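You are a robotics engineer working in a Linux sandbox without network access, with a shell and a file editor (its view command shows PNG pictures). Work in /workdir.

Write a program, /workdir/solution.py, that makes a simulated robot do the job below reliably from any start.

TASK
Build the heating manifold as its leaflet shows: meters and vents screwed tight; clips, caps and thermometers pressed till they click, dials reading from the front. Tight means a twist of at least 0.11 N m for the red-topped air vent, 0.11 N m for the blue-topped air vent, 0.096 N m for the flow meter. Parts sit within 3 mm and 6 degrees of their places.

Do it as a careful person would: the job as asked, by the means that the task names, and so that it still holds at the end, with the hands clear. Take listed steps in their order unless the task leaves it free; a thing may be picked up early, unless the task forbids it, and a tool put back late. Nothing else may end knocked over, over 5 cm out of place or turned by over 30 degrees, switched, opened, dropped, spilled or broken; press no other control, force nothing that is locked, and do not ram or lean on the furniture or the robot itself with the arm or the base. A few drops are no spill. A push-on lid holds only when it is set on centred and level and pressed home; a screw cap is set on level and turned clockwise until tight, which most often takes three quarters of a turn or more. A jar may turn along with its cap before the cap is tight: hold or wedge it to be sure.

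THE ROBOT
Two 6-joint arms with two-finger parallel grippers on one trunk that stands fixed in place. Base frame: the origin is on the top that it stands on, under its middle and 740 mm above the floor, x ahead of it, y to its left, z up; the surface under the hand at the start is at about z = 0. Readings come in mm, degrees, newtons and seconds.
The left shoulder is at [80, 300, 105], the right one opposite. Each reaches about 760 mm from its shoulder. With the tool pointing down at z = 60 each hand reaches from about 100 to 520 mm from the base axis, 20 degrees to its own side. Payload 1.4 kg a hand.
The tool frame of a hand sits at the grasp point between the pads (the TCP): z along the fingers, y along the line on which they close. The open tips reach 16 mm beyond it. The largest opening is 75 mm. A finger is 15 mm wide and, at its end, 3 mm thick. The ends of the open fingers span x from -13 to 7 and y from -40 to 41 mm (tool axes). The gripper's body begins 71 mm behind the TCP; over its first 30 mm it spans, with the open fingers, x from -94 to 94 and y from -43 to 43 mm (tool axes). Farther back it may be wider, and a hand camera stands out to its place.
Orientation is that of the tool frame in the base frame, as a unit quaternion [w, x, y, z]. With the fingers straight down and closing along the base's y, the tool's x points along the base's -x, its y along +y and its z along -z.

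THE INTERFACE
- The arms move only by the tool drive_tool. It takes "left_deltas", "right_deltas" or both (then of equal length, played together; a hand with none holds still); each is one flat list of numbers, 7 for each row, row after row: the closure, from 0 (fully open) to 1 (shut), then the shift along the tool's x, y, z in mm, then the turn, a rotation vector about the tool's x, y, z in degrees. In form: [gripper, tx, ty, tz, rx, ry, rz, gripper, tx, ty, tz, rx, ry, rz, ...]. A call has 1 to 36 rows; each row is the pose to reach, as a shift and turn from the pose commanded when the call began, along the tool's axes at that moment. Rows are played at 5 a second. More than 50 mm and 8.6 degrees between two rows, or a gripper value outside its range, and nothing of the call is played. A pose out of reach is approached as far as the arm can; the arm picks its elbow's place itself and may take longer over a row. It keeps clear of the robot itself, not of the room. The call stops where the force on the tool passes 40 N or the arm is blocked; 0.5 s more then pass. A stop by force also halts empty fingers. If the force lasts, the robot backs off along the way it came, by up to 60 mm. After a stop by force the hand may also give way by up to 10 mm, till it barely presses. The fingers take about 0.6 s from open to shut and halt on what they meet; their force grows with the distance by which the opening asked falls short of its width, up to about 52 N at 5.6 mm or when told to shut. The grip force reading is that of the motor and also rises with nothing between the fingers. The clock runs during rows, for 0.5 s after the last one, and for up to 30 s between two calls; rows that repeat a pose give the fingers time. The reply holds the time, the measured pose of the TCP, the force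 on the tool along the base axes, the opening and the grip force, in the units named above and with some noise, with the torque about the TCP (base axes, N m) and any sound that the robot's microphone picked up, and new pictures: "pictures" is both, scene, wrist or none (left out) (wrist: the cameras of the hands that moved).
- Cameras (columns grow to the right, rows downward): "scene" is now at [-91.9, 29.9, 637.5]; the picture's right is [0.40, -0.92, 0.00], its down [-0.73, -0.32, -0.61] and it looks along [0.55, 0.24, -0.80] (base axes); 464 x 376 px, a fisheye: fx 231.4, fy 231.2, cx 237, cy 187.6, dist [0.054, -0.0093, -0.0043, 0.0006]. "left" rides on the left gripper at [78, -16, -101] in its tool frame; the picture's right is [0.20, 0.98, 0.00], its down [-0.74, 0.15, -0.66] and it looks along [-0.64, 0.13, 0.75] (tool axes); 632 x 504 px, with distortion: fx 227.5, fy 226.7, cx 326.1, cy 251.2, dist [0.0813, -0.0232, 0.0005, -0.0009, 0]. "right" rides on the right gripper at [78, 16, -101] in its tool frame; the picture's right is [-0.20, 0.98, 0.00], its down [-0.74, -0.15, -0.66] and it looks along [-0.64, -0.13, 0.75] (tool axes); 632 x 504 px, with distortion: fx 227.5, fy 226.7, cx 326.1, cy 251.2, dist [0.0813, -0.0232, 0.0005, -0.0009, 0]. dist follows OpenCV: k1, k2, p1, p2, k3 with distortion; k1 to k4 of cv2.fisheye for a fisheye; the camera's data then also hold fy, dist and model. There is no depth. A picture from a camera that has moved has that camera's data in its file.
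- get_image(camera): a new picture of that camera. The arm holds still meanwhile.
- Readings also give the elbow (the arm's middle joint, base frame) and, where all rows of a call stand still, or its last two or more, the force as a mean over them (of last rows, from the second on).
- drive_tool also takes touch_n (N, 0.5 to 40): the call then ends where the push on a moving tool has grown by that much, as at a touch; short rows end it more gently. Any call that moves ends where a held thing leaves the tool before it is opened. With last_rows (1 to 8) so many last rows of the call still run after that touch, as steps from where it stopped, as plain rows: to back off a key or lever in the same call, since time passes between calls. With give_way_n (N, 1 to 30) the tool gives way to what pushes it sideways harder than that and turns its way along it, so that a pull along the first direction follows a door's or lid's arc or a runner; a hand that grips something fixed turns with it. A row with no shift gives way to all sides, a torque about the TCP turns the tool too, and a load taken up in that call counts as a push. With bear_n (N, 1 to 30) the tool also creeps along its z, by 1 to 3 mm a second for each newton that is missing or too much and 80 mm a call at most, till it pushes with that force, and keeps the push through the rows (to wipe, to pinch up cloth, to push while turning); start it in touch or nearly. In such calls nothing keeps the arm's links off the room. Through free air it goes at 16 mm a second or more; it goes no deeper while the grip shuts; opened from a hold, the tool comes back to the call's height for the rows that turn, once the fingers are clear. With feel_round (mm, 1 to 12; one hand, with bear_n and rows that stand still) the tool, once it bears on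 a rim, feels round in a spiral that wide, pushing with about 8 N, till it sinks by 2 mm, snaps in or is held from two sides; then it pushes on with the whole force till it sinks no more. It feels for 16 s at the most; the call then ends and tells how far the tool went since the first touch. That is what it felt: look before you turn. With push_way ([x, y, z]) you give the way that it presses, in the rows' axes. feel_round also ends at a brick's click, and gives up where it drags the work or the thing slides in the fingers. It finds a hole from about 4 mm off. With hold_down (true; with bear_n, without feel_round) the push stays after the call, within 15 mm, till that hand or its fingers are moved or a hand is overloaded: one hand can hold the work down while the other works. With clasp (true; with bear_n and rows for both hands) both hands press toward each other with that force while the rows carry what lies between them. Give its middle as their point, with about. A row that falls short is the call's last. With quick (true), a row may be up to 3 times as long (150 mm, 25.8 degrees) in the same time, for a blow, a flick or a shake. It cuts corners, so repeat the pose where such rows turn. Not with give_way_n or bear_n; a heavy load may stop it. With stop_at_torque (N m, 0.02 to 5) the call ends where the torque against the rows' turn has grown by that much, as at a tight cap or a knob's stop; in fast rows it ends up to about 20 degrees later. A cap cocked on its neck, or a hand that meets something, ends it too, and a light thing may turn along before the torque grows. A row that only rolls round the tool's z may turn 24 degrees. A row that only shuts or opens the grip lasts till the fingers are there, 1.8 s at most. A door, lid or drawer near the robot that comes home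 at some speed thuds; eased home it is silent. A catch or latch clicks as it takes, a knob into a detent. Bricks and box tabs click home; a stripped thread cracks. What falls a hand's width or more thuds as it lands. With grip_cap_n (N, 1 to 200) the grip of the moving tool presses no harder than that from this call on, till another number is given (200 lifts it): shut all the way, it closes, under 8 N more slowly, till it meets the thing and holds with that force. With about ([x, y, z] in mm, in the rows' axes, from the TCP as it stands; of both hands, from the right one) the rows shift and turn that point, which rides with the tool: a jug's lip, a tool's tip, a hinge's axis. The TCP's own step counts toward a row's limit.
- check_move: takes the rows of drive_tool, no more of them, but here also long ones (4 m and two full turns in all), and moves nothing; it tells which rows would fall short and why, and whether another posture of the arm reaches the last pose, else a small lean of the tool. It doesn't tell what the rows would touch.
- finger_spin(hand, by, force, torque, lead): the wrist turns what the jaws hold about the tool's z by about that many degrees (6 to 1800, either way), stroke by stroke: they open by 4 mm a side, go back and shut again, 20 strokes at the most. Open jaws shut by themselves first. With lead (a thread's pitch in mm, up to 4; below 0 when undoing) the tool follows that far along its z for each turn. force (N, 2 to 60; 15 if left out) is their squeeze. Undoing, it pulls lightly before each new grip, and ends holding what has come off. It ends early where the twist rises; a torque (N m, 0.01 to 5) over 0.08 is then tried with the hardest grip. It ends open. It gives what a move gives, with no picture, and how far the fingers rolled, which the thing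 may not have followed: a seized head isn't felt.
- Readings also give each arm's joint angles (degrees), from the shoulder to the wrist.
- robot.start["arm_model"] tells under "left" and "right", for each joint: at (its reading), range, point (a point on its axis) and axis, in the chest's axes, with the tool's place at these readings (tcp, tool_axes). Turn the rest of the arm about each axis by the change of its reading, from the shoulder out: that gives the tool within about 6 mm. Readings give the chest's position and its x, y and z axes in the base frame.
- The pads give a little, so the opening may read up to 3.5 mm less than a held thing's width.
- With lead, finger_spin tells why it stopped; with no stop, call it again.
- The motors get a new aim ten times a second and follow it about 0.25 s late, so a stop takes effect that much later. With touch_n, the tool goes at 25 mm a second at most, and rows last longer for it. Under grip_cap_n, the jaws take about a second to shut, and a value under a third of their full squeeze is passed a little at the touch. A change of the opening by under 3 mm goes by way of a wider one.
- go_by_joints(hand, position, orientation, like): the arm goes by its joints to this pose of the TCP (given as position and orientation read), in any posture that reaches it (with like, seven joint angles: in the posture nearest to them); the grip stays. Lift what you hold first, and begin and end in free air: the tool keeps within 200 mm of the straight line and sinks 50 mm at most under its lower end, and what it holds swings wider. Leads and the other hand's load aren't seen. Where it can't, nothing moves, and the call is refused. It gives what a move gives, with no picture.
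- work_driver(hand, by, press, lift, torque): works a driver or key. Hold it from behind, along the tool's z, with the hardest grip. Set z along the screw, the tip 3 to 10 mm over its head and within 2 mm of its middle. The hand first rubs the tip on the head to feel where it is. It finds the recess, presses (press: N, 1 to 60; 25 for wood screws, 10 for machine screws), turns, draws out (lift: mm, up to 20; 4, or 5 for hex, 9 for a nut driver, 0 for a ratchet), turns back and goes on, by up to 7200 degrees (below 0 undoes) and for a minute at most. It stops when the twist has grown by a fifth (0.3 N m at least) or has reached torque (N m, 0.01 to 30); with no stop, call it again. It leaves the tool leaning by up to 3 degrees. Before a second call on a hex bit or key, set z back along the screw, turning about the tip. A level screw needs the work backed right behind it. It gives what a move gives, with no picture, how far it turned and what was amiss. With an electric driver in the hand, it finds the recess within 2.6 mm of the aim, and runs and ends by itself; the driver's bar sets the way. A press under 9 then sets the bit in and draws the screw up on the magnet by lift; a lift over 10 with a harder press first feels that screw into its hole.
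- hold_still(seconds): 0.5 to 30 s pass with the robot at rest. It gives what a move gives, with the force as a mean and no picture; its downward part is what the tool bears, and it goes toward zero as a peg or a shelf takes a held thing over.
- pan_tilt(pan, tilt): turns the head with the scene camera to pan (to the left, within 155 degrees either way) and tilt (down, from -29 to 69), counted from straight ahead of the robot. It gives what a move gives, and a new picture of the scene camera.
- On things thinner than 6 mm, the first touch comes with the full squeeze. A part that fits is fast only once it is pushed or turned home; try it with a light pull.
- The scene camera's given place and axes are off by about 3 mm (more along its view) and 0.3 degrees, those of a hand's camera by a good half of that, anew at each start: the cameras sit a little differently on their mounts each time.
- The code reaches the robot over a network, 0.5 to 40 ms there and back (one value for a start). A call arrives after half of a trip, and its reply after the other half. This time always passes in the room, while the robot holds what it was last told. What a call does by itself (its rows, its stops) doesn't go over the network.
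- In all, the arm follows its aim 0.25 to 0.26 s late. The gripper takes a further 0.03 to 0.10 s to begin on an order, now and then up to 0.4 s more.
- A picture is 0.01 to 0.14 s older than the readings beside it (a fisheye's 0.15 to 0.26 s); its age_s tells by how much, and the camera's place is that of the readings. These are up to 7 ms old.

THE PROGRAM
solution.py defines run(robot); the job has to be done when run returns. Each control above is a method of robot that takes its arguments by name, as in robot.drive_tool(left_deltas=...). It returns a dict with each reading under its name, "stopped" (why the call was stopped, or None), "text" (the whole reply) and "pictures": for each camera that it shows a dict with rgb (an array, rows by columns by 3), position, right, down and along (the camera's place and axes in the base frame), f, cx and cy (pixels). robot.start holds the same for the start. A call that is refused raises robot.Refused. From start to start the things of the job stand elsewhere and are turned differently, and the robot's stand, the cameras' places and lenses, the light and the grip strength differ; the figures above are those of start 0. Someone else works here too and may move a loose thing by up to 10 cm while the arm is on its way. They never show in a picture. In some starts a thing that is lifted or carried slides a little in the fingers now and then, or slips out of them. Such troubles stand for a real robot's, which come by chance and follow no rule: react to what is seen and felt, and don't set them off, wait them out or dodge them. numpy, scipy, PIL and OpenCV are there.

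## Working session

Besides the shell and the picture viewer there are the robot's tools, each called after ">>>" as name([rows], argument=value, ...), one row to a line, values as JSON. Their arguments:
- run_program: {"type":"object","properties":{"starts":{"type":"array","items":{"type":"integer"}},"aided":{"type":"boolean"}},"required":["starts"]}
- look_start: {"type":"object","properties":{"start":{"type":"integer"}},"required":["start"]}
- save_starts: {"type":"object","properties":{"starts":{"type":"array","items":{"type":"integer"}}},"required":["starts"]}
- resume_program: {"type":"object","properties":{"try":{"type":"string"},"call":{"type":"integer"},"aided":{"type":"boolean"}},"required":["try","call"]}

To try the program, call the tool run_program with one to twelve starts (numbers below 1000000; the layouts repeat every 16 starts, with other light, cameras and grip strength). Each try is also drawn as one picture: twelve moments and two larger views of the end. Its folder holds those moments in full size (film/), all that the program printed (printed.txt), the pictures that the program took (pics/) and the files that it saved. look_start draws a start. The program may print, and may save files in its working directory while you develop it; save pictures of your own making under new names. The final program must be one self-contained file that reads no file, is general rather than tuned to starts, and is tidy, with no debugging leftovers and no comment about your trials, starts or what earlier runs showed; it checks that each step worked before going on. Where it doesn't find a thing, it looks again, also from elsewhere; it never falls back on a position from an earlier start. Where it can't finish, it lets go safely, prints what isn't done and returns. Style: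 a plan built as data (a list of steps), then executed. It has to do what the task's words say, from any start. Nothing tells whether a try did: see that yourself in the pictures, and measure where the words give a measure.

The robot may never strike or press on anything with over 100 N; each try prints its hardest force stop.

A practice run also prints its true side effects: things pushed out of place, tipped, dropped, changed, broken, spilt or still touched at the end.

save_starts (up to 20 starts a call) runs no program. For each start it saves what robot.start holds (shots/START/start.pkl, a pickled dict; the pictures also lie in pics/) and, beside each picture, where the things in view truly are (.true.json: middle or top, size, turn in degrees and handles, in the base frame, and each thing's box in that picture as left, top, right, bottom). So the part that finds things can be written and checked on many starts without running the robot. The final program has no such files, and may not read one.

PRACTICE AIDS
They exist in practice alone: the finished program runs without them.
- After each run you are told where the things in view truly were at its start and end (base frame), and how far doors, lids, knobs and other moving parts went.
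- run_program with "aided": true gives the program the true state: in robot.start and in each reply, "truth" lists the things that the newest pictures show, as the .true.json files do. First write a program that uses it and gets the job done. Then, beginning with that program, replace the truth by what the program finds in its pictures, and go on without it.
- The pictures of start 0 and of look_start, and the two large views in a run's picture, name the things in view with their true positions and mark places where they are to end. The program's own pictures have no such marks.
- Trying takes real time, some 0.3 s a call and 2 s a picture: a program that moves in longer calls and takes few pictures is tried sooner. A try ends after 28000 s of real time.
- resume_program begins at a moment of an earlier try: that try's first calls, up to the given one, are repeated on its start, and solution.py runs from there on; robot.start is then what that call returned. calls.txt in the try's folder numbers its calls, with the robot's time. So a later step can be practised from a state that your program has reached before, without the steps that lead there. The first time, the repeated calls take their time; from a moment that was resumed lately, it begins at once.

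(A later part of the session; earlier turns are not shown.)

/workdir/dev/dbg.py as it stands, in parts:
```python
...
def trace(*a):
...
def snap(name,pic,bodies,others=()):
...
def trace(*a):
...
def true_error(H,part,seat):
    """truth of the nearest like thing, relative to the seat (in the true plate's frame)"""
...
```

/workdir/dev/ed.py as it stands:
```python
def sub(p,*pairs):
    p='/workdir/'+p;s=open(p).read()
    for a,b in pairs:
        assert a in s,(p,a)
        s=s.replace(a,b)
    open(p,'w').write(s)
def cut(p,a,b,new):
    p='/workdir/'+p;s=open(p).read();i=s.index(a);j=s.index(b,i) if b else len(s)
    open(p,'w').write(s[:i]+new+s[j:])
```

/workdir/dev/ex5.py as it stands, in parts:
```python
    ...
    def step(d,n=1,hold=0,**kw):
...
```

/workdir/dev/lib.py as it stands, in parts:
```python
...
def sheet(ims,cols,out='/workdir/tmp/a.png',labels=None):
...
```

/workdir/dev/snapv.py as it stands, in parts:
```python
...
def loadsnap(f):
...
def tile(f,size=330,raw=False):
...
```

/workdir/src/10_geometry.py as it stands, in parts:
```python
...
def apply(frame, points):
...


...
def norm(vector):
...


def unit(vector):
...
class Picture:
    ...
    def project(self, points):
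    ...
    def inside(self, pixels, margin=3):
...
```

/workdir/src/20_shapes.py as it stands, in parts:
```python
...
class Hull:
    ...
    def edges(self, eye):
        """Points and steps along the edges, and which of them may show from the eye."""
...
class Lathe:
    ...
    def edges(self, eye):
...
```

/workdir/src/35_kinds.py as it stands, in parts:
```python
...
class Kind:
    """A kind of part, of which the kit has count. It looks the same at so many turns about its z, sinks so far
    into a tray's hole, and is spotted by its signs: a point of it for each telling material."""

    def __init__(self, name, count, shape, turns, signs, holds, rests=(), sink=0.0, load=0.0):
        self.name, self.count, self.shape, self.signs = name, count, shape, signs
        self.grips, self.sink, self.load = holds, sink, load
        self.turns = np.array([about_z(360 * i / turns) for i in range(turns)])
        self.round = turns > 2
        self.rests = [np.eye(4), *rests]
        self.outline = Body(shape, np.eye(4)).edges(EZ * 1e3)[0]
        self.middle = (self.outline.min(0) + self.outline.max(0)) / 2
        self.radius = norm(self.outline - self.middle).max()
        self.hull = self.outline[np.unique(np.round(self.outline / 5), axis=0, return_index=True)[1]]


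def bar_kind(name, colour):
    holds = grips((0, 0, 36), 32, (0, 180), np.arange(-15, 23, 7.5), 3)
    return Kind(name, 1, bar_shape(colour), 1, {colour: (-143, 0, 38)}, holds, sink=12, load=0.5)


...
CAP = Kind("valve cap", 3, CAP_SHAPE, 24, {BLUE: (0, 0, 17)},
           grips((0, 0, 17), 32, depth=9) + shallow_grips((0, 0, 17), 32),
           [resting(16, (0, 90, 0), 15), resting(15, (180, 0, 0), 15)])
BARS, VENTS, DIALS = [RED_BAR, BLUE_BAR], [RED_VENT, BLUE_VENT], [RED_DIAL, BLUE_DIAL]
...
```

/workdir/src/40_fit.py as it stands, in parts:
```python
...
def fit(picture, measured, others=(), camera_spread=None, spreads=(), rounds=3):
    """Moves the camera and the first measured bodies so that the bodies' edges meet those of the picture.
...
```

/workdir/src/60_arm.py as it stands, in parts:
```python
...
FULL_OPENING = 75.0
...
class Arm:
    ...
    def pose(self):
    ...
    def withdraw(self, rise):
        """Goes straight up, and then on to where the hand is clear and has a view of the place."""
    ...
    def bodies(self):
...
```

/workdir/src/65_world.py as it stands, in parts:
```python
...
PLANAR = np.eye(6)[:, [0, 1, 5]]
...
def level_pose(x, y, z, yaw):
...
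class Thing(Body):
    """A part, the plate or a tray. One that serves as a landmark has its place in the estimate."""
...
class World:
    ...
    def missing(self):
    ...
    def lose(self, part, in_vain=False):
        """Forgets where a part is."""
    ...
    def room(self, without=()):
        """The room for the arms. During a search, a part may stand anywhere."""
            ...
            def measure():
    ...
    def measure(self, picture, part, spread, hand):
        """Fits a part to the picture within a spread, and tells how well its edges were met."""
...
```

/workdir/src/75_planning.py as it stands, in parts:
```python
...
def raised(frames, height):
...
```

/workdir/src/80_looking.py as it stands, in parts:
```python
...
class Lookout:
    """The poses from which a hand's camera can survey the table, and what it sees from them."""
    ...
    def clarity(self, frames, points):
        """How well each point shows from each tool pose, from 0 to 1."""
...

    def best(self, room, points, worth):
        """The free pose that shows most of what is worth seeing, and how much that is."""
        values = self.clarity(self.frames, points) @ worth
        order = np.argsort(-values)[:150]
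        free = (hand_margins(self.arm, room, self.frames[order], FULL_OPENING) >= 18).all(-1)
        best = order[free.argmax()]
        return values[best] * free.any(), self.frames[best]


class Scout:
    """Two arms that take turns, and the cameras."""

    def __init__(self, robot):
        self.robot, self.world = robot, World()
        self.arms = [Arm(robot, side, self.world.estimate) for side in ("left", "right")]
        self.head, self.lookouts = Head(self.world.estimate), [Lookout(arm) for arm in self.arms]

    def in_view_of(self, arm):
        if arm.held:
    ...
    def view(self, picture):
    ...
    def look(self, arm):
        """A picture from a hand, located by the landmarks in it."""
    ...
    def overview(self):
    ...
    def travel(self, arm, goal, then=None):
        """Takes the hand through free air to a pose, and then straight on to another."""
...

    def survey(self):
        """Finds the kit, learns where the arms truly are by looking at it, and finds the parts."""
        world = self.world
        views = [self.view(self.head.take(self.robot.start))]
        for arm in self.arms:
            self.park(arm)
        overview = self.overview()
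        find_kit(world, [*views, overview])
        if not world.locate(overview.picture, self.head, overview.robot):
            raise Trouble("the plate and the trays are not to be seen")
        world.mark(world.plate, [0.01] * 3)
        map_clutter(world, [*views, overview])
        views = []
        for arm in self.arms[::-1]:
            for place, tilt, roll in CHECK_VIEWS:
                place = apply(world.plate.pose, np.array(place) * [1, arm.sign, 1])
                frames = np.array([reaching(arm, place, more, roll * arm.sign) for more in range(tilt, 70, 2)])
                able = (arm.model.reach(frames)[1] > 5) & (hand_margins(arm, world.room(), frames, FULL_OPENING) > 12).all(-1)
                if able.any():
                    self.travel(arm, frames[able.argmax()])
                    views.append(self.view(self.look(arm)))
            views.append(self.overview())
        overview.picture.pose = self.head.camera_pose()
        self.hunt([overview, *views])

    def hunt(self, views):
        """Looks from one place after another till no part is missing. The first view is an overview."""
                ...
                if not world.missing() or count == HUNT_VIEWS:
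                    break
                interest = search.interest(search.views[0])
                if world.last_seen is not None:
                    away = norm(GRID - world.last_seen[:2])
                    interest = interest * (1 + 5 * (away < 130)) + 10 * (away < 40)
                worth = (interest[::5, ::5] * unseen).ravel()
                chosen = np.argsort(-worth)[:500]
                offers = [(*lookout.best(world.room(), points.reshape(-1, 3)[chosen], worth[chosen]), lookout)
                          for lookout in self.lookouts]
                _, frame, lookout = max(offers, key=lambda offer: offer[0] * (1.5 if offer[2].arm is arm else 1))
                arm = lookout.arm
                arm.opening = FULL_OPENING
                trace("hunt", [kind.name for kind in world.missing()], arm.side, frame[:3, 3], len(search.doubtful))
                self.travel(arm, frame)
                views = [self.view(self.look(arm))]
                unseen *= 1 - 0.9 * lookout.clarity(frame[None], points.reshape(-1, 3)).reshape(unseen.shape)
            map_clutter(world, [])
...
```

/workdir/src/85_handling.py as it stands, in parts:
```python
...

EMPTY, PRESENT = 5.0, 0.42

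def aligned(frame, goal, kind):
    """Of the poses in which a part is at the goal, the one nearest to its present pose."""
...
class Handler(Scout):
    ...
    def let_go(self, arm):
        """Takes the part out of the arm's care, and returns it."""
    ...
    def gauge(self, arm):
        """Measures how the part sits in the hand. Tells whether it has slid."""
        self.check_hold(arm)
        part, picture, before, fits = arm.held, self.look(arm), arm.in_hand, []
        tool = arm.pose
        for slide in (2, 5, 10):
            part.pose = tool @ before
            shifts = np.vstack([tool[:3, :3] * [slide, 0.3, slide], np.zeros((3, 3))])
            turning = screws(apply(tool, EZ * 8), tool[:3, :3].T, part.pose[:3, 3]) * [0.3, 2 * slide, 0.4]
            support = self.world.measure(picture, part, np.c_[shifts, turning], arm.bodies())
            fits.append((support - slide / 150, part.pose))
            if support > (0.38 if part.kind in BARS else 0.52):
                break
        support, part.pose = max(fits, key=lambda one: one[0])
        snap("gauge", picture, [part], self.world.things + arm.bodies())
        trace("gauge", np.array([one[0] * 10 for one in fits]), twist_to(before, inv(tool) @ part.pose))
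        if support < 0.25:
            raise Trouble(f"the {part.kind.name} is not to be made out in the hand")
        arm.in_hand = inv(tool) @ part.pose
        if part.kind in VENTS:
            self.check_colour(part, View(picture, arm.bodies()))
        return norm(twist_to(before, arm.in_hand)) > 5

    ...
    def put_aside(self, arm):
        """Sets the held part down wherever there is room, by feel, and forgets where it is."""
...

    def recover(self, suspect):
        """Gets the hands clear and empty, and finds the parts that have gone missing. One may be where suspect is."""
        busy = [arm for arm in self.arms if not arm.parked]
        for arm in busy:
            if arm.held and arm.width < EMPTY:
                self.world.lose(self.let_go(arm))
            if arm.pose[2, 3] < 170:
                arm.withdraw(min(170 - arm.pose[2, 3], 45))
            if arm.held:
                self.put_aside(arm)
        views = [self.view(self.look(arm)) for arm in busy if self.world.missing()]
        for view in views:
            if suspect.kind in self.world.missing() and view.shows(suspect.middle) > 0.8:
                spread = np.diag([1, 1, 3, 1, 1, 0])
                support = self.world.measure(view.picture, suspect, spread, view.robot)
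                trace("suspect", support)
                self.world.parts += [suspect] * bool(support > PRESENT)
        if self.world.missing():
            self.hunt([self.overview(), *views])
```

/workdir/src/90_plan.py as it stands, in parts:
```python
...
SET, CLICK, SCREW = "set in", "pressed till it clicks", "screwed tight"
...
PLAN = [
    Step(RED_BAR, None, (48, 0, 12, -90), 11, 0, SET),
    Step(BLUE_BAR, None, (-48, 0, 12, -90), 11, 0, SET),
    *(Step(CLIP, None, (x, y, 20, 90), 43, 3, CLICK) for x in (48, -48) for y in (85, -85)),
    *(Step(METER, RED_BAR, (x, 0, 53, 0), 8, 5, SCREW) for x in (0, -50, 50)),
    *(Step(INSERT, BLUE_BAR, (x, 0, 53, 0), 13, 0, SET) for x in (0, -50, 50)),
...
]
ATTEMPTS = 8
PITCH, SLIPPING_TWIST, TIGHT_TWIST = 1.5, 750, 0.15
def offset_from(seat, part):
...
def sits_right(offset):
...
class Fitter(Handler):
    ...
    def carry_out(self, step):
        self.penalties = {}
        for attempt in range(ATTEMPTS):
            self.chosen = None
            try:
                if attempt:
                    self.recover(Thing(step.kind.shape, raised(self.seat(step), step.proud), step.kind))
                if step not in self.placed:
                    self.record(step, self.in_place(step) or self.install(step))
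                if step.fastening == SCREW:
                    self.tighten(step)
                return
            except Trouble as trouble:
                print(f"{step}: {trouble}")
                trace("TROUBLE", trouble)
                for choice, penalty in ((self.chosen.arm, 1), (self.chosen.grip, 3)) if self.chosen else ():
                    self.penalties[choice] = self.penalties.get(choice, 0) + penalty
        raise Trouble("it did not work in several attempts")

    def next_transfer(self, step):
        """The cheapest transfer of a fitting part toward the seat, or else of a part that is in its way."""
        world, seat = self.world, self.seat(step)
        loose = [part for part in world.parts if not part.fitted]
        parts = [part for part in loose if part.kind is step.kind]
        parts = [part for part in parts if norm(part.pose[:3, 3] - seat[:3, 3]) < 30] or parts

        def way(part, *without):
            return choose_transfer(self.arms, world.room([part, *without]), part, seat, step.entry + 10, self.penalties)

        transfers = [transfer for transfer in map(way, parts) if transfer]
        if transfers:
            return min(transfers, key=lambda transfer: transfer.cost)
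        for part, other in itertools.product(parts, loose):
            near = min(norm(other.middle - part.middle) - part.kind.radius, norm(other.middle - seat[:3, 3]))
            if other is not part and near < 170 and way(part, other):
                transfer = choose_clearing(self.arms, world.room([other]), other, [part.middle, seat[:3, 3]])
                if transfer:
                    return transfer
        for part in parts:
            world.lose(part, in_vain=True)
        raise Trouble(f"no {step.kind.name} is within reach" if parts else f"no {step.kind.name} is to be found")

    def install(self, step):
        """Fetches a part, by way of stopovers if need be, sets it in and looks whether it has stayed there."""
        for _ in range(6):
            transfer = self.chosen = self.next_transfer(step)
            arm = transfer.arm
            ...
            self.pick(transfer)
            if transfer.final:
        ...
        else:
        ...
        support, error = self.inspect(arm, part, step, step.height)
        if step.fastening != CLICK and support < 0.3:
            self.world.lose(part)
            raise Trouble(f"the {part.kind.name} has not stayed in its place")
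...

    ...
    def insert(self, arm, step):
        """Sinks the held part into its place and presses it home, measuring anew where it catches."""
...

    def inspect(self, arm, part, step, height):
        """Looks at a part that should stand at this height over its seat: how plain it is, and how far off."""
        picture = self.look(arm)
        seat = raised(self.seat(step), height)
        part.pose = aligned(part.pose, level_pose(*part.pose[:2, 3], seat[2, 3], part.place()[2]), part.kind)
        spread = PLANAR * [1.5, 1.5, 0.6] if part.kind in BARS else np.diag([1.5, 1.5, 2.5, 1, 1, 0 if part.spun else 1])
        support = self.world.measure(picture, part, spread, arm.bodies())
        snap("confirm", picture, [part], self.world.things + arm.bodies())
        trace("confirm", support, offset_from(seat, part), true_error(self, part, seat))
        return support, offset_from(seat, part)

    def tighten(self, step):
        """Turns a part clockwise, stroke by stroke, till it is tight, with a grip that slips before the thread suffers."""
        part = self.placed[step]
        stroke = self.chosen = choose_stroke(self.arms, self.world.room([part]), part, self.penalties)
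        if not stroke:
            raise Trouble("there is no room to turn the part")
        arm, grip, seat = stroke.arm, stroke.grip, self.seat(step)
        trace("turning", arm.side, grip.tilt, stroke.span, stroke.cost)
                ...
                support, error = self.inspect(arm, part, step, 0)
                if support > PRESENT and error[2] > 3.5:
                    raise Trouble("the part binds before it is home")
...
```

>>> run_program(starts=[28,29,30,31,65], aided=true)

```text
start 28: the program ran to its end; ended at 1304 s after 644 calls; force stops 0; side effects: none; picture: runs/022_start28/film.png
truly, at the start (base frame, mm): red-ended manifold bar middle [331.0, 630.0, 42.0], turned 4.0 degrees; blue-ended manifold bar middle [336.0, 550.0, 42.0], turned 4.0 degrees; valve insert middle [469.0, -236.0, 15.0], turned 95.0 degrees; valve insert middle [598.0, -68.0, 15.0], turned 174.0 degrees; valve insert middle [540.0, -197.0, 15.0], turned 36.0 degrees; bar clip middle [265.0, 13.0, 42.0], turned -90.0 degrees; bar clip middle [282.0, -44.0, 42.0], turned 113.0 degrees; bar clip middle [265.0, -111.0, 42.0], turned -90.0 degrees; bar clip middle [279.0, -180.0, 42.0], turned 32.0 degrees; flow meter middle [400.0, 13.0, 38.0], turned -90.0 degrees; flow meter middle [400.0, -49.0, 38.0], turned -90.0 degrees; flow meter middle [400.0, -111.0, 38.0], turned -90.0 degrees; valve cap middle [467.0, 13.0, 32.0], turned -90.0 degrees; valve cap middle [467.0, -49.0, 32.0], turned -90.0 degrees; valve cap middle [467.0, -111.0, 32.0], turned -90.0 degrees; red-topped air vent middle [556.0, -141.0, 30.0], turned -80.0 degrees
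truly, at the end (base frame, mm): red-ended manifold bar middle [383.0, 231.0, 49.0], turned -90.0 degrees; blue-ended manifold bar middle [287.0, 231.0, 49.0], turned -90.0 degrees; bar clip middle [287.0, 315.0, 45.0], turned -90.0 degrees; bar clip middle [383.0, 145.0, 45.0], turned 90.0 degrees; bar clip middle [383.0, 315.0, 45.0], turned -90.0 degrees; bar clip middle [287.0, 145.0, 45.0], turned 90.0 degrees; flow meter middle [383.0, 230.0, 94.0], turned -90.0 degrees; flow meter middle [383.0, 280.0, 94.0], turned -30.0 degrees; flow meter middle [383.0, 180.0, 94.0], turned -45.0 degrees; valve cap middle [287.0, 230.0, 84.0], turned -75.0 degrees; valve cap middle [287.0, 280.0, 84.0], turned -89.0 degrees; valve cap middle [287.0, 180.0, 84.0], turned -46.0 degrees; red-topped air vent middle [382.0, 109.0, 95.0], turned -6.0 degrees; blue-topped air vent middle [286.0, 109.0, 95.0], turned -22.0 degrees; dial thermometer middle [383.0, 351.0, 83.0], turned -90.0 degrees; dial thermometer middle [288.0, 350.0, 83.0], turned -89.0 degrees
valve insert on the blue bar, set in: the valve insert is not where it was seen
valve insert on the blue bar, set in: the valve insert is not where it was seen
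The manifold is built.

start 29: the program ran to its end; ended at 1879 s after 841 calls; force stops 0; side effects: none; picture: runs/022_start29/film.png
truly, at the start (base frame, mm): red-ended manifold bar middle [352.0, 608.0, 42.0], turned -5.0 degrees; blue-ended manifold bar middle [345.0, 528.0, 42.0], turned -5.0 degrees; valve insert middle [558.0, -101.0, 15.0], turned -33.0 degrees; valve insert middle [155.0, 62.0, 15.0], turned -94.0 degrees; valve insert middle [378.0, 57.0, 15.0], turned 116.0 degrees; bar clip middle [265.0, 13.0, 42.0], turned -90.0 degrees; bar clip middle [265.0, -49.0, 42.0], turned -90.0 degrees; bar clip middle [284.0, -125.0, 42.0], turned -93.0 degrees; bar clip middle [265.0, -173.0, 42.0], turned -90.0 degrees; flow meter middle [400.0, 13.0, 38.0], turned -90.0 degrees; flow meter middle [400.0, -49.0, 38.0], turned -90.0 degrees; flow meter middle [400.0, -111.0, 38.0], turned -90.0 degrees; valve cap middle [467.0, 13.0, 32.0], turned -90.0 degrees; valve cap middle [467.0, -49.0, 32.0], turned -90.0 degrees; valve cap middle [467.0, -111.0, 32.0], turned -90.0 degrees; red-topped air vent middle [106.0, -161.0, 30.0], turned -140.0 degrees
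truly, at the end (base frame, mm): red-ended manifold bar middle [383.0, 231.0, 49.0], turned -90.0 degrees; blue-ended manifold bar middle [287.0, 231.0, 49.0], turned -90.0 degrees; valve insert middle [178.0, 59.0, 15.0], turned -1.0 degrees; valve insert middle [286.0, 230.0, 80.0], turned -48.0 degrees; valve insert middle [287.0, 279.0, 80.0], turned 51.0 degrees; bar clip middle [383.0, 315.0, 45.0], turned -90.0 degrees; bar clip middle [383.0, 145.0, 45.0], turned -90.0 degrees; bar clip middle [287.0, 315.0, 45.0], turned -90.0 degrees; bar clip middle [287.0, 145.0, 45.0], turned -90.0 degrees; flow meter middle [383.0, 280.0, 94.0], turned -75.0 degrees; flow meter middle [383.0, 230.0, 94.0], turned -15.0 degrees; flow meter middle [383.0, 180.0, 94.0], turned -49.0 degrees; valve cap middle [467.0, 13.0, 32.0], turned -90.0 degrees; valve cap middle [467.0, -49.0, 32.0], turned -90.0 degrees; valve cap middle [467.0, -111.0, 32.0], turned -90.0 degrees; red-topped air vent middle [106.0, -161.0, 30.0], turned -140.0 degrees
valve insert on the blue bar, set in: the valve insert has not stayed in its place
valve insert on the blue bar, set in: the valve insert is not where it was seen
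valve insert on the blue bar, set in: the part does not go in
valve insert on the blue bar, set in: the part does not go in
valve insert on the blue bar, set in: the part does not go in
valve insert on the blue bar, set in: the part does not go in
valve insert on the blue bar, set in: the part does not go in
valve insert on the blue bar, set in: the part does not go in
Stopping: it did not work in several attempts
Not done: valve insert on the blue bar, set in
Not done: valve insert on the blue bar, set in
Not done: valve cap on the blue bar, pressed till it clicks
Not done: valve cap on the blue bar, pressed till it clicks
Not done: valve cap on the blue bar, pressed till it clicks
Not done: red vent on the red bar, screwed tight
Not done: blue vent on the blue bar, screwed tight
Not done: red thermometer on the red bar, pressed till it clicks
Not done: blue thermometer on the blue bar, pressed till it clicks

start 30: the program ran to its end; ended at 1650 s after 668 calls; force stops 0; side effects: none; picture: runs/022_start30/film.png
truly, at the start (base frame, mm): red-ended manifold bar middle [336.0, 511.0, 42.0], turned 2.0 degrees; blue-ended manifold bar middle [339.0, 431.0, 42.0], turned 2.0 degrees; valve insert middle [161.0, -243.0, 15.0], turned 172.0 degrees; valve insert middle [335.0, -149.0, 20.0], turned -90.0 degrees; valve insert middle [372.0, -321.0, 15.0], turned 176.0 degrees; bar clip middle [265.0, -87.0, 42.0], turned -90.0 degrees; bar clip middle [265.0, -149.0, 42.0], turned -90.0 degrees; bar clip middle [265.0, -211.0, 42.0], turned -90.0 degrees; bar clip middle [265.0, -273.0, 42.0], turned -90.0 degrees; flow meter middle [400.0, -87.0, 38.0], turned -90.0 degrees; flow meter middle [400.0, -149.0, 38.0], turned -90.0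 degrees; flow meter middle [400.0, -211.0, 38.0], turned -90.0 degrees; valve cap middle [467.0, -87.0, 32.0], turned -90.0 degrees; valve cap middle [467.0, -149.0, 32.0], turned -90.0 degrees; valve cap middle [485.0, -214.0, 32.0], turned -1.0 degrees; red-topped air vent middle [260.0, -350.0, 30.0], turned -81.0 degrees
truly, at the end (base frame, mm): red-ended manifold bar middle [383.0, 131.0, 49.0], turned -90.0 degrees; blue-ended manifold bar middle [287.0, 132.0, 49.0], turned -90.0 degrees; valve insert middle [287.0, 130.0, 80.0], turned -3.0 degrees; bar clip middle [383.0, 215.0, 45.0], turned 90.0 degrees; bar clip middle [383.0, 45.0, 45.0], turned -90.0 degrees; bar clip middle [287.0, 215.0, 45.0], turned -90.0 degrees; bar clip middle [287.0, 45.0, 45.0], turned -90.0 degrees; flow meter middle [383.0, 130.0, 94.0], turned -75.0 degrees; flow meter middle [383.0, 180.0, 94.0], turned -90.0 degrees; flow meter middle [383.0, 80.0, 94.0], turned -16.0 degrees; valve cap middle [467.0, -87.0, 32.0], turned -90.0 degrees; valve cap middle [467.0, -149.0, 32.0], turned -90.0 degrees; valve cap middle [485.0, -214.0, 32.0], turned -1.0 degrees; red-topped air vent middle [260.0, -350.0, 30.0], turned -81.0 degrees; blue-topped air vent middle [577.0, -184.0, 30.0], turned -39.0 degrees; dial thermometer middle [392.0, 355.0, 22.0], turned -88.0 degrees
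valve insert on the blue bar, set in: the valve insert has not stayed in its place
valve insert on the blue bar, set in: no valve insert is to be found
valve insert on the blue bar, set in: no valve insert is to be found
valve insert on the blue bar, set in: no valve insert is to be found
valve insert on the blue bar, set in: no valve insert is within reach
valve insert on the blue bar, set in: no valve insert is to be found
valve insert on the blue bar, set in: no valve insert is to be found
valve insert on the blue bar, set in: no valve insert is to be found
Stopping: it did not work in several attempts
Not done: valve insert on the blue bar, set in
Not done: valve cap on the blue bar, pressed till it clicks
Not done: valve cap on the blue bar, pressed till it clicks
Not done: valve cap on the blue bar, pressed till it clicks
Not done: red vent on the red bar, screwed tight
Not done: blue vent on the blue bar, screwed tight
Not done: red thermometer on the red bar, pressed till it clicks
Not done: blue thermometer on the blue bar, pressed till it clicks

start 31: the program ran to its end; ended at 1362 s after 646 calls; force stops 0; side effects: none; picture: runs/022_start31/film.png
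truly, at the start (base frame, mm): red-ended manifold bar middle [199.0, 630.0, 37.0], turned -5.0 degrees; blue-ended manifold bar middle [314.0, 480.0, 42.0], turned 0.0 degrees; valve insert middle [292.0, 9.0, 15.0], turned -39.0 degrees; valve insert middle [537.0, -84.0, 15.0], turned 6.0 degrees; valve insert middle [425.0, 60.0, 15.0], turned 105.0 degrees; bar clip middle [215.0, -37.0, 42.0], turned -90.0 degrees; bar clip middle [215.0, -99.0, 42.0], turned -90.0 degrees; bar clip middle [215.0, -161.0, 42.0], turned -90.0 degrees; bar clip middle [230.0, -217.0, 42.0], turned -151.0 degrees; flow meter middle [350.0, -37.0, 38.0], turned -90.0 degrees; flow meter middle [350.0, -99.0, 38.0], turned -90.0 degrees; flow meter middle [350.0, -161.0, 38.0], turned -90.0 degrees; valve cap middle [417.0, -37.0, 32.0], turned -90.0 degrees; valve cap middle [417.0, -99.0, 32.0], turned -90.0 degrees; valve cap middle [417.0, -161.0, 32.0], turned -90.0 degrees; red-topped air vent middle [502.0, -137.0, 30.0], turned 121.0 degrees
truly, at the end (base frame, mm): red-ended manifold bar middle [333.0, 181.0, 49.0], turned -90.0 degrees; blue-ended manifold bar middle [237.0, 181.0, 49.0], turned -90.0 degrees; bar clip middle [333.0, 95.0, 45.0], turned -90.0 degrees; bar clip middle [333.0, 265.0, 45.0], turned 90.0 degrees; bar clip middle [237.0, 265.0, 45.0], turned -90.0 degrees; bar clip middle [237.0, 95.0, 45.0], turned -90.0 degrees; flow meter middle [333.0, 180.0, 94.0], turned -90.0 degrees; flow meter middle [333.0, 230.0, 94.0], turned -46.0 degrees; flow meter middle [333.0, 130.0, 94.0], turned -30.0 degrees; valve cap middle [237.0, 130.0, 84.0], turned -31.0 degrees; valve cap middle [237.0, 230.0, 84.0], turned -74.0 degrees; valve cap middle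 [237.0, 180.0, 84.0], turned -61.0 degrees; red-topped air vent middle [332.0, 59.0, 95.0], turned 167.0 degrees; blue-topped air vent middle [236.0, 59.0, 95.0], turned -50.0 degrees; dial thermometer middle [334.0, 301.0, 83.0], turned -89.0 degrees; dial thermometer middle [238.0, 301.0, 83.0], turned -89.0 degrees
red bar on the plate, set in: the red bar does not sit right
The manifold is built.

start 65: the program ran to its end; ended at 1381 s after 661 calls; force stops 0; side effects: none; picture: runs/022_start65/film.png
truly, at the start (base frame, mm): red-ended manifold bar middle [290.0, 531.0, 37.0], turned -1.0 degrees; blue-ended manifold bar middle [364.0, 330.0, 42.0], turned 0.0 degrees; valve insert middle [151.0, -222.0, 15.0], turned -120.0 degrees; valve insert middle [198.0, -41.0, 15.0], turned -177.0 degrees; bar clip middle [265.0, -187.0, 42.0], turned -90.0 degrees; bar clip middle [273.0, -236.0, 42.0], turned -81.0 degrees; bar clip middle [265.0, -311.0, 42.0], turned -90.0 degrees; bar clip middle [265.0, -373.0, 42.0], turned -90.0 degrees; flow meter middle [400.0, -187.0, 38.0], turned -90.0 degrees; flow meter middle [400.0, -249.0, 38.0], turned -90.0 degrees; flow meter middle [400.0, -311.0, 38.0], turned -90.0 degrees; valve cap middle [467.0, -187.0, 32.0], turned -90.0 degrees; valve cap middle [467.0, -249.0, 32.0], turned -90.0 degrees; valve cap middle [486.0, -317.0, 32.0], turned 86.0 degrees; red-topped air vent middle [279.0, -465.0, 14.0], turned 10.0 degrees; blue-topped air vent middle [552.0, -247.0, 30.0], turned 91.0 degrees
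truly, at the end (base frame, mm): red-ended manifold bar middle [383.0, 31.0, 49.0], turned -90.0 degrees; blue-ended manifold bar middle [287.0, 31.0, 49.0], turned -90.0 degrees; bar clip middle [383.0, 115.0, 45.0], turned -90.0 degrees; bar clip middle [287.0, 115.0, 45.0], turned -90.0 degrees; bar clip middle [287.0, -55.0, 45.0], turned 90.0 degrees; bar clip middle [383.0, -55.0, 45.0], turned 90.0 degrees; flow meter middle [383.0, -21.0, 94.0], turned -105.0 degrees; flow meter middle [383.0, 79.0, 94.0], turned -45.0 degrees; flow meter middle [383.0, 29.0, 94.0], turned -45.0 degrees; valve cap middle [287.0, -20.0, 84.0], turned -46.0 degrees; valve cap middle [287.0, 80.0, 84.0], turned 14.0 degrees; valve cap middle [287.0, 30.0, 84.0], turned 146.0 degrees; red-topped air vent middle [382.0, -92.0, 95.0], turned 46.0 degrees; blue-topped air vent middle [286.0, -91.0, 95.0], turned 136.0 degrees; dial thermometer middle [383.0, 150.0, 83.0], turned -90.0 degrees; dial thermometer middle [287.0, 151.0, 83.0], turned -89.0 degrees
red vent on the red bar, screwed tight: the red vent is not where it was seen
The manifold is built.
```

```bash
cd /workdir && export OMP_NUM_THREADS=1 OPENBLAS_NUM_THREADS=1; for s in 29 30; do n=$(grep -n "has not stayed" runs/022_start$s/trace.txt | head -1| cut -d: -f1); sed -n "$((n-9)),$((n+2))p" runs/022_start$s/trace.txt | cut -c1-110; done;  n=$(grep -n "does not sit" runs/022_start31/trace.txt | head -1| cut -d: -f1); sed -n "$((n-10)),$((n+3))p" runs/022_start31/trace.txt | cut -c1-110; grep -h suspect runs/022_start{29,30}/trace.txt | tr '\n' ' '
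```

```text
367 spot 0.57 [0.1 -0.3 0.0 0.0 0.0 0.0]
368 shut 18.90 [-0.8 -1.0 -1.6 0.2 0.2 -0.0]
371 gauge [5.2] [0.4 0.2 0.6 0.0 3.1 -0.0]
372 came [-0.4 -0.6 -0.2 0.0 0.2 -0.1]
373 came [-0.1 -0.4 -0.9 -0.0 0.1 -0.2]
374 sink 0 [0.0 0.2 9.5 0.1 0.0 -0.1]
375 sink 0 [-0.1 0.5 2.0 0.2 0.1 0.0]
376 press 5.00 [-0.4 0.4 -0.2 0.0 0.1 0.0] 
380 confirm 0.27 [-0.6 0.9 1.7 0.1 -0.0 -0.0] T[-0 0 0 yaw 162 tilt 0]
380 TROUBLE the valve insert has not stayed in its place
382 suspect 0.20
383 hunt ['valve insert'] left [246.8 268.6 160.8] 2
414 shut 18.40 [-0.3 -0.6 -0.2 -0.2 0.1 -0.1]
417 gauge [5.1] [-0.3 0.1 0.8 0.1 0.5 -0.0]
418 came [-0.6 -0.9 1.8 0.2 0.2 0.0]
419 came [0.2 0.0 3.5 0.2 0.1 0.0]
420 came [0.7 -0.2 -0.9 -0.2 -0.1 0.1]
421 sink 0 [-0.3 0.1 7.2 0.1 -0.0 -0.1]
422 sink 0 [0.6 0.3 -0.2 0.1 -0.0 -0.2]
423 press 5.00 [-1.0 0.7 -0.9 0.2 0.0 -0.0] 
427 confirm 0.20 [-0.9 1.0 0.0 0.0 -0.1 0.0] T[-1 1 0 yaw 60 tilt 0]
427 TROUBLE the valve insert has not stayed in its place
429 suspect 0.26
430 hunt ['valve insert'] left [285.5 75.2 171.9] 13
29 came [1.7 -0.6 -1.0 -0.1 0.0 -0.4]
30 spot 0.46 [0.8 0.2 0.0 0.0 0.0 0.0]
31 shut 33.90 [1.5 -0.4 -1.4 -0.1 -0.2 -0.3]
34 gauge [4.0] [4.1 -0.5 -1.6 -0.1 1.3 0.1]
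35 came [1.2 -0.3 0.5 -0.2 -0.3 -0.1]
36 came [0.3 -0.2 0.1 -0.1 0.0 -0.2]
37 sink 1 [-0.4 0.1 12.2 0.0 -0.3 0.4]
38 sink 0 [-0.9 2.0 4.6 0.8 0.1 -0.0]
39 press 9.00 [-1.5 3.0 1.3 1.0 0.2 0.1] 
43 confirm 0.45 [3.1 2.4 0.0 0.0 0.0 -0.1] T[0 1 0 yaw 0 tilt 0]
43 TROUBLE the red bar does not sit right
44 == red bar [337.8 181.9 49.0] left 22.50 5.23 True
46 spot 0.41 [-0.5 0.1 0.0 0.0 0.0 -0.2]
47 came [0.2 -0.6 1.1 0.1 0.1 0.1]
382 suspect 0.20 429 suspect 0.26 
```

```bash
cd /workdir && export OMP_NUM_THREADS=1 OPENBLAS_NUM_THREADS=1; cat > /tmp/q.py <<'E'
import sys; sys.path.insert(0,'/workdir/dev')
from snapv import *
fs=['/workdir/runs/022_start29/snaps/0380_confirm.pkl','/workdir/runs/022_start30/snaps/0427_confirm.pkl','/workdir/runs/021_start48/snaps/0422_confirm.pkl','/workdir/runs/022_start31/snaps/0043_confirm.pkl']
sheet([tile(f,330,r) for r in (0,1) for f in fs],4)
E
python /tmp/q.py; grep -h "confirm" runs/02[12]*/trace.txt | wc -l; python dev/st.py '02[12]*' | grep -i "^conf" | cut -c1-190
```

```text
216
conf    bar         n= 21 min [ 0.42  0.14  0.    0.   -0.7 ] med [ 0.48  0.41  0.    0.   -0.1 ] max [0.53 3.92 0.   0.   1.4 ]
conf    cap         n= 24 min [ 0.71  0.5  -0.4   0.    0.  ] med [0.86 0.83 0.05 0.26 0.  ] max [0.92 1.22 0.6  0.91 0.  ]
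conf    clip        n= 40 min [ 0.61  0.1  -0.4   0.1  -0.6 ] med [ 0.72  0.5   0.45  0.52 -0.1 ] max [0.84 1.73 2.1  1.8  0.3 ]
conf    insert      n= 29 min [ 0.2  0.1 -1.2  0.  -0. ] med [0.67 0.82 0.3  0.22 0.  ] max [ 0.78  2.33  1.7   0.6  -0.  ]
conf    meter       n= 30 min [ 0.62  0.41 -1.9   0.    0.  ] med [ 0.72  1.38 -0.8   0.2   0.  ] max [0.79 2.9  0.1  0.72 0.  ]
conf    thermometer n= 14 min [ 0.82  0.1   0.4   0.14 -1.5 ] med [0.85 0.31 1.   0.46 0.25] max [0.93 0.71 1.7  0.71 1.1 ]
conf    vent        n= 14 min [ 0.59  0.41 -1.3   0.14 -0.  ] med [ 0.67  0.91 -0.7   0.41  0.  ] max [ 0.72  1.41  0.6   0.71 -0.  ]
confT   meter       n= 30 min [ 0.6   0.32 -0.7   0.1  -0.  ] med [0.72 0.84 0.1  0.22 0.  ] max [ 0.85  1.34  0.6   0.71 -0.  ]
confT   vent        n= 14 min [ 0.62  0.14 -0.4   0.   -0.  ] med [0.66 0.51 0.7  0.54 0.  ] max [ 0.72  1.41  1.4   0.94 -0.  ]
```

View /workdir/tmp/a.png

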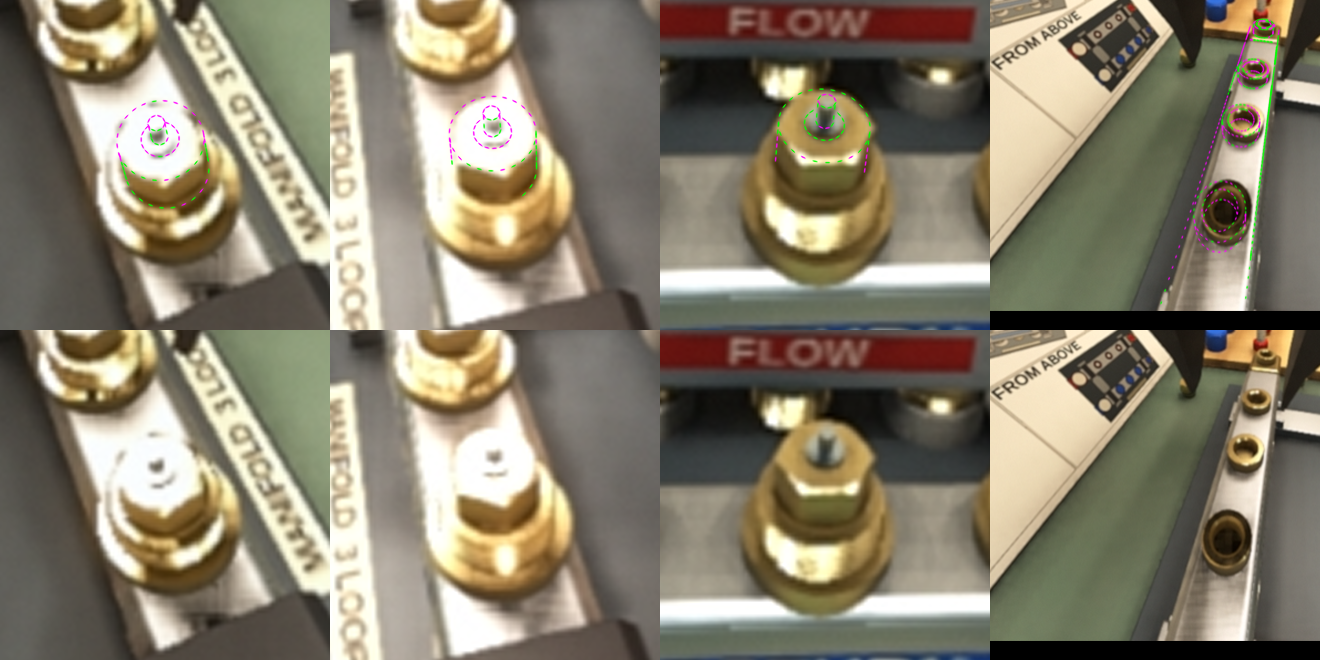

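```bash
cd /workdir && export OMP_NUM_THREADS=1 OPENBLAS_NUM_THREADS=1; cat > /tmp/q.py <<'E'
import sys; sys.path.insert(0,'/workdir/dev')
from snapv import *
import collections
R=collections.defaultdict(list)
for f in sorted(glob.glob('/workdir/runs/02[12]*/snaps/*confirm*'))[::2]:
    p,B,O=loadsnap(f)
    bars=[o for o in O if any(o.shape is k.shape for k in BARS)]
    for st in PLAN[6:]:
        b=[o for o in bars if o.shape is st.base.shape]
        if not b or abs(b[0].pose[2,3]-12)>1: continue
        T=b[0].pose@level_pose(*st.place)
        if st.kind is CAP or any(norm(o.pose[:3,3]-T[:3,3])<12 for o in O+B): continue
        t=Thing(st.kind.shape,raised(T,st.height),st.kind)
        if norm(t.middle-p.pose[:3,3])>240 or not p.inside(p.project(t.middle),30): continue
        for w in (1.5,3):
            t.pose=raised(T,st.height)
            r=fit(p,[t],O,None,[np.diag([w,w,2.5,1,1,0])])
            if r[3][0]>15: R[st.kind.name.split()[-1],w].append(r[2][0])
for k,v in sorted(R.items()): print(k,len(v),np.percentile(v,[50,90,100]).round(2))
E
python /tmp/q.py
```

```text
('insert', 1.5) 67 [0.33 0.45 0.48]
('insert', 3) 67 [0.33 0.44 0.47]
('meter', 1.5) 83 [0.21 0.33 0.56]
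('meter', 3) 83 [0.22 0.33 0.57]
('thermometer', 1.5) 74 [0.11 0.26 0.32]
('thermometer', 3) 74 [0.13 0.29 0.33]
('vent', 1.5) 46 [0.14 0.28 0.38]
('vent', 3) 46 [0.15 0.3  0.37]
```

```bash
cd /workdir && export OMP_NUM_THREADS=1 OPENBLAS_NUM_THREADS=1; cat > /tmp/e.py <<'E'
import sys; sys.path.insert(0,'/workdir/dev')
from ed import *
sub('src/80_looking.py',('''    def best(self, room, points, worth):
        """The free pose that shows most of what is worth seeing, and how much that is."""
        values = self.clarity(self.frames, points) @ worth
        order''','''    def best(self, room, values):
        """The highest of these values that a free pose has, and that pose."""
        order'''),
('''        return values[best] * free.any(), self.frames[best]
''','''        return values[best] * free.any(), self.frames[best]

    def overlooking(self, room, points, worth):
        """The pose that shows most of what is worth seeing."""
        return self.best(room, self.clarity(self.frames, points) @ worth)

    def beside(self, room, point, eyes):
        """The pose that shows a point from nearest by, and from another side than these eyes did."""
        rays = (self.frames @ self.arm.model.camera)[:, :3, 3] - point
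        new = (unit(rays) @ unit(np.array(eyes) - point).T).max(1) < 0.92
        return self.best(room, self.clarity(self.frames, point[None])[:, 0] * new / norm(rays))
'''),
('lookout.best(world.room(), points.reshape(-1, 3)[chosen], worth[chosen]), lookout)\n                          for lookout in self.lookouts]',
 'lookout.overlooking(world.room(), points.reshape(-1, 3)[chosen], worth[chosen]), lookout)\n                          for lookout in self.lookouts.values()]'),
('[Lookout(arm) for arm in self.arms]','{arm: Lookout(arm) for arm in self.arms}'),
('''    def survey(self):''','''    def sides(self, arm, point):
        """Pictures of a point: from where the hand is, and then from other sides, in case it glares."""
        eyes = []
        for _ in range(3):
            if eyes:
                value, frame = self.lookouts[arm].beside(self.world.room(), point, eyes)
                if not value:
                    return
                arm.opening = FULL_OPENING
                self.travel(arm, frame)
            picture = self.look(arm)
            eyes.append(picture.pose[:3, 3])
            yield picture

    def survey(self):'''))
cut('src/85_handling.py','    def recover(self','','''    def clear(self, arm):
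        """Gets a hand clear of the work, and empty."""
        if arm.held and arm.width < EMPTY:
            self.world.lose(self.let_go(arm))
        if arm.pose[2, 3] < 170:
            arm.withdraw(min(170 - arm.pose[2, 3], 45))
        if arm.held:
            self.put_aside(arm)
''')
sub('src/85_handling.py',('EMPTY, PRESENT = 5.0, 0.42','EMPTY = 5.0'),
('''if support > (0.38 if part.kind in BARS else 0.52):''','if support > part.kind.plain:'))
sub('src/35_kinds.py',('''into a tray's hole, and is spotted by its signs: a point of it for each telling material."""''',
'''into a tray's hole, and is spotted by its signs: a point of it for each telling material. It is plainly
    there where a picture shows the share plain of its edges."""'''),
('sink=0.0, load=0.0):','sink=0.0, load=0.0, plain=0.52):'),
('self.grips, self.sink, self.load = holds, sink, load','self.grips, self.sink, self.load, self.plain = holds, sink, load, plain'),
('sink=12, load=0.5)','sink=12, load=0.5, plain=0.38)'))
sub('src/90_plan.py',('ATTEMPTS = 8','ATTEMPTS = 10'),
('self.recover(Thing(step.kind.shape, raised(self.seat(step), step.proud), step.kind))','self.recover(step)'),
('''        if step.fastening != CLICK and support < 0.3:
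''','''        if support < 0.8 * part.kind.plain:
'''),
('if support > PRESENT and error[2] > 3.5:','if support > part.kind.plain and error[2] > 3.5:'),
('''    def next_transfer(self''','''    def recover(self, step):
        """Clears the hands and finds what has gone missing. A part that was lost over its seat may sit there."""
        world, busy = self.world, [arm for arm in self.arms if not arm.parked]
        for arm in busy:
            self.clear(arm)
        if busy and step.kind in world.missing() and norm((world.last_seen - self.seat(step)[:3, 3])[:2]) < 60:
            part = Thing(step.kind.shape, self.seat(step), step.kind)
            if self.inspect(busy[0], part, step, step.proud)[0] > part.kind.plain:
                world.parts.append(part)
        if world.missing():
            self.hunt([self.overview(), *(self.view(self.look(arm)) for arm in busy)])

    def next_transfer(self'''))
cut('src/90_plan.py','    def inspect(self','    def tighten(self','''    def inspect(self, arm, part, step, height):
        """Looks at a part that should stand at this height over its seat: how plain it is, and how far off."""
        spread = PLANAR * [2, 2, 0.8] if part.kind in BARS else np.diag([1.5, 1.5, 2.5, 1, 1, 0 if part.spun else 1])
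        findings = []
        for picture in self.sides(arm, apply(self.seat(step), part.kind.middle)):
            seat = raised(self.seat(step), height)
            part.pose = aligned(part.pose, seat, part.kind)
            support = self.world.measure(picture, part, spread, arm.bodies())
            offset = offset_from(seat, part)
            findings.append((support > part.kind.plain and sits_right(offset), support, offset, part.pose))
            snap("confirm", picture, [part], self.world.things + arm.bodies())
            trace("confirm", support, offset, true_error(self, part, seat))
            if findings[-1][0]:
                break
        _, support, offset, part.pose = max(findings, key=lambda finding: finding[:2])
        return support, offset

''')
E
python /tmp/e.py; grep -n "PRESENT\|lookouts" src/*.py | cut -c1-140; for s in 28 65; do grep -B4 -A8 "not where" runs/022_start$s/trace.txt | grep -v came | cut -c1-100 | head -26; done
```

```text
src/80_looking.py:65:        self.head, self.lookouts = Head(self.world.estimate), {arm: Lookout(arm) for arm in self.arms}
src/80_looking.py:107:                value, frame = self.lookouts[arm].beside(self.world.room(), point, eyes)
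src/80_looking.py:160:                          for lookout in self.lookouts.values()]
368 spot 0.00 [0.0 0.0 0.0 0.0 0.0 0.0]
368 TROUBLE the valve insert is not where it was seen
371    offer valve insert [638.0 -27.0 14.0]  0.63 0.42 ACC
371    offer valve insert [638.0 -27.0 14.0]  0.63 0.41 ACC
371    offer valve insert [640.0 -25.0 14.0]  0.61 0.32 
371    offer valve insert [638.0 -27.0 14.0]  0.64 0.44 ACC
371    offer valve insert [638.0 -25.0 14.0]  0.64 0.36 
371 hunt ['valve insert'] right [543.6 -43.0 186.1] 6
373    offer valve insert [588.0 -77.0 14.0]  0.27 0.68 
373    offer valve insert [589.0 -75.0 10.0] lying 0.29 0.37 
--
373    offer valve insert [588.0 -77.0 14.0]  0.31 0.67 ACC
373    offer valve insert [588.0 -77.0 14.0]  0.30 0.68 ACC
373 == valve insert [587.6 -77.1 14.2] right 45.00 17.02 True
375 spot 0.34 [2.8 -5.6 0.0 0.0 0.0 0.0]
375 TROUBLE the valve insert is not where it was seen
378 == valve insert [603.5 -64.6 14.2] right 45.00 23.79 True
380 spot 0.56 [-2.6 -2.4 0.0 0.0 0.0 0.0]
382 spot 0.53 [-0.2 0.4 0.0 0.0 0.0 0.0]
383 shut 18.50 [-2.2 -0.8 -2.4 -0.3 0.5 0.0]
386 gauge [5.7] [-1.1 0.1 0.2 -0.0 -3.0 0.0]
474 checkpoint
474 #### 15 red vent on the red bar, screwed tight t=991
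474 == red vent [275.8 -462.3 13.9] right 75 20.39 True
476 spot 0.47 [-1.3 -0.0 0.0 0.0 0.0 2.1]
476 TROUBLE the red vent is not where it was seen
479    offer red vent [276.0 -463.0 14.0] lying 0.95 0.42 ACC
479    offer red vent [276.0 -463.0 14.0] lying 0.96 0.42 ACC
479    offer red vent [276.0 -463.0 14.0] lying 0.96 0.42 ACC
479    offer red vent [276.0 -463.0 14.0] lying 0.95 0.41 ACC
479 == red vent [275.6 -462.6 13.9] right 75 26.73 True
481 spot 0.50 [-1.4 0.5 0.0 -0.0 -0.0 1.9]
483 spot 0.50 [0.4 -0.4 0.0 -0.0 0.0 1.0]
```

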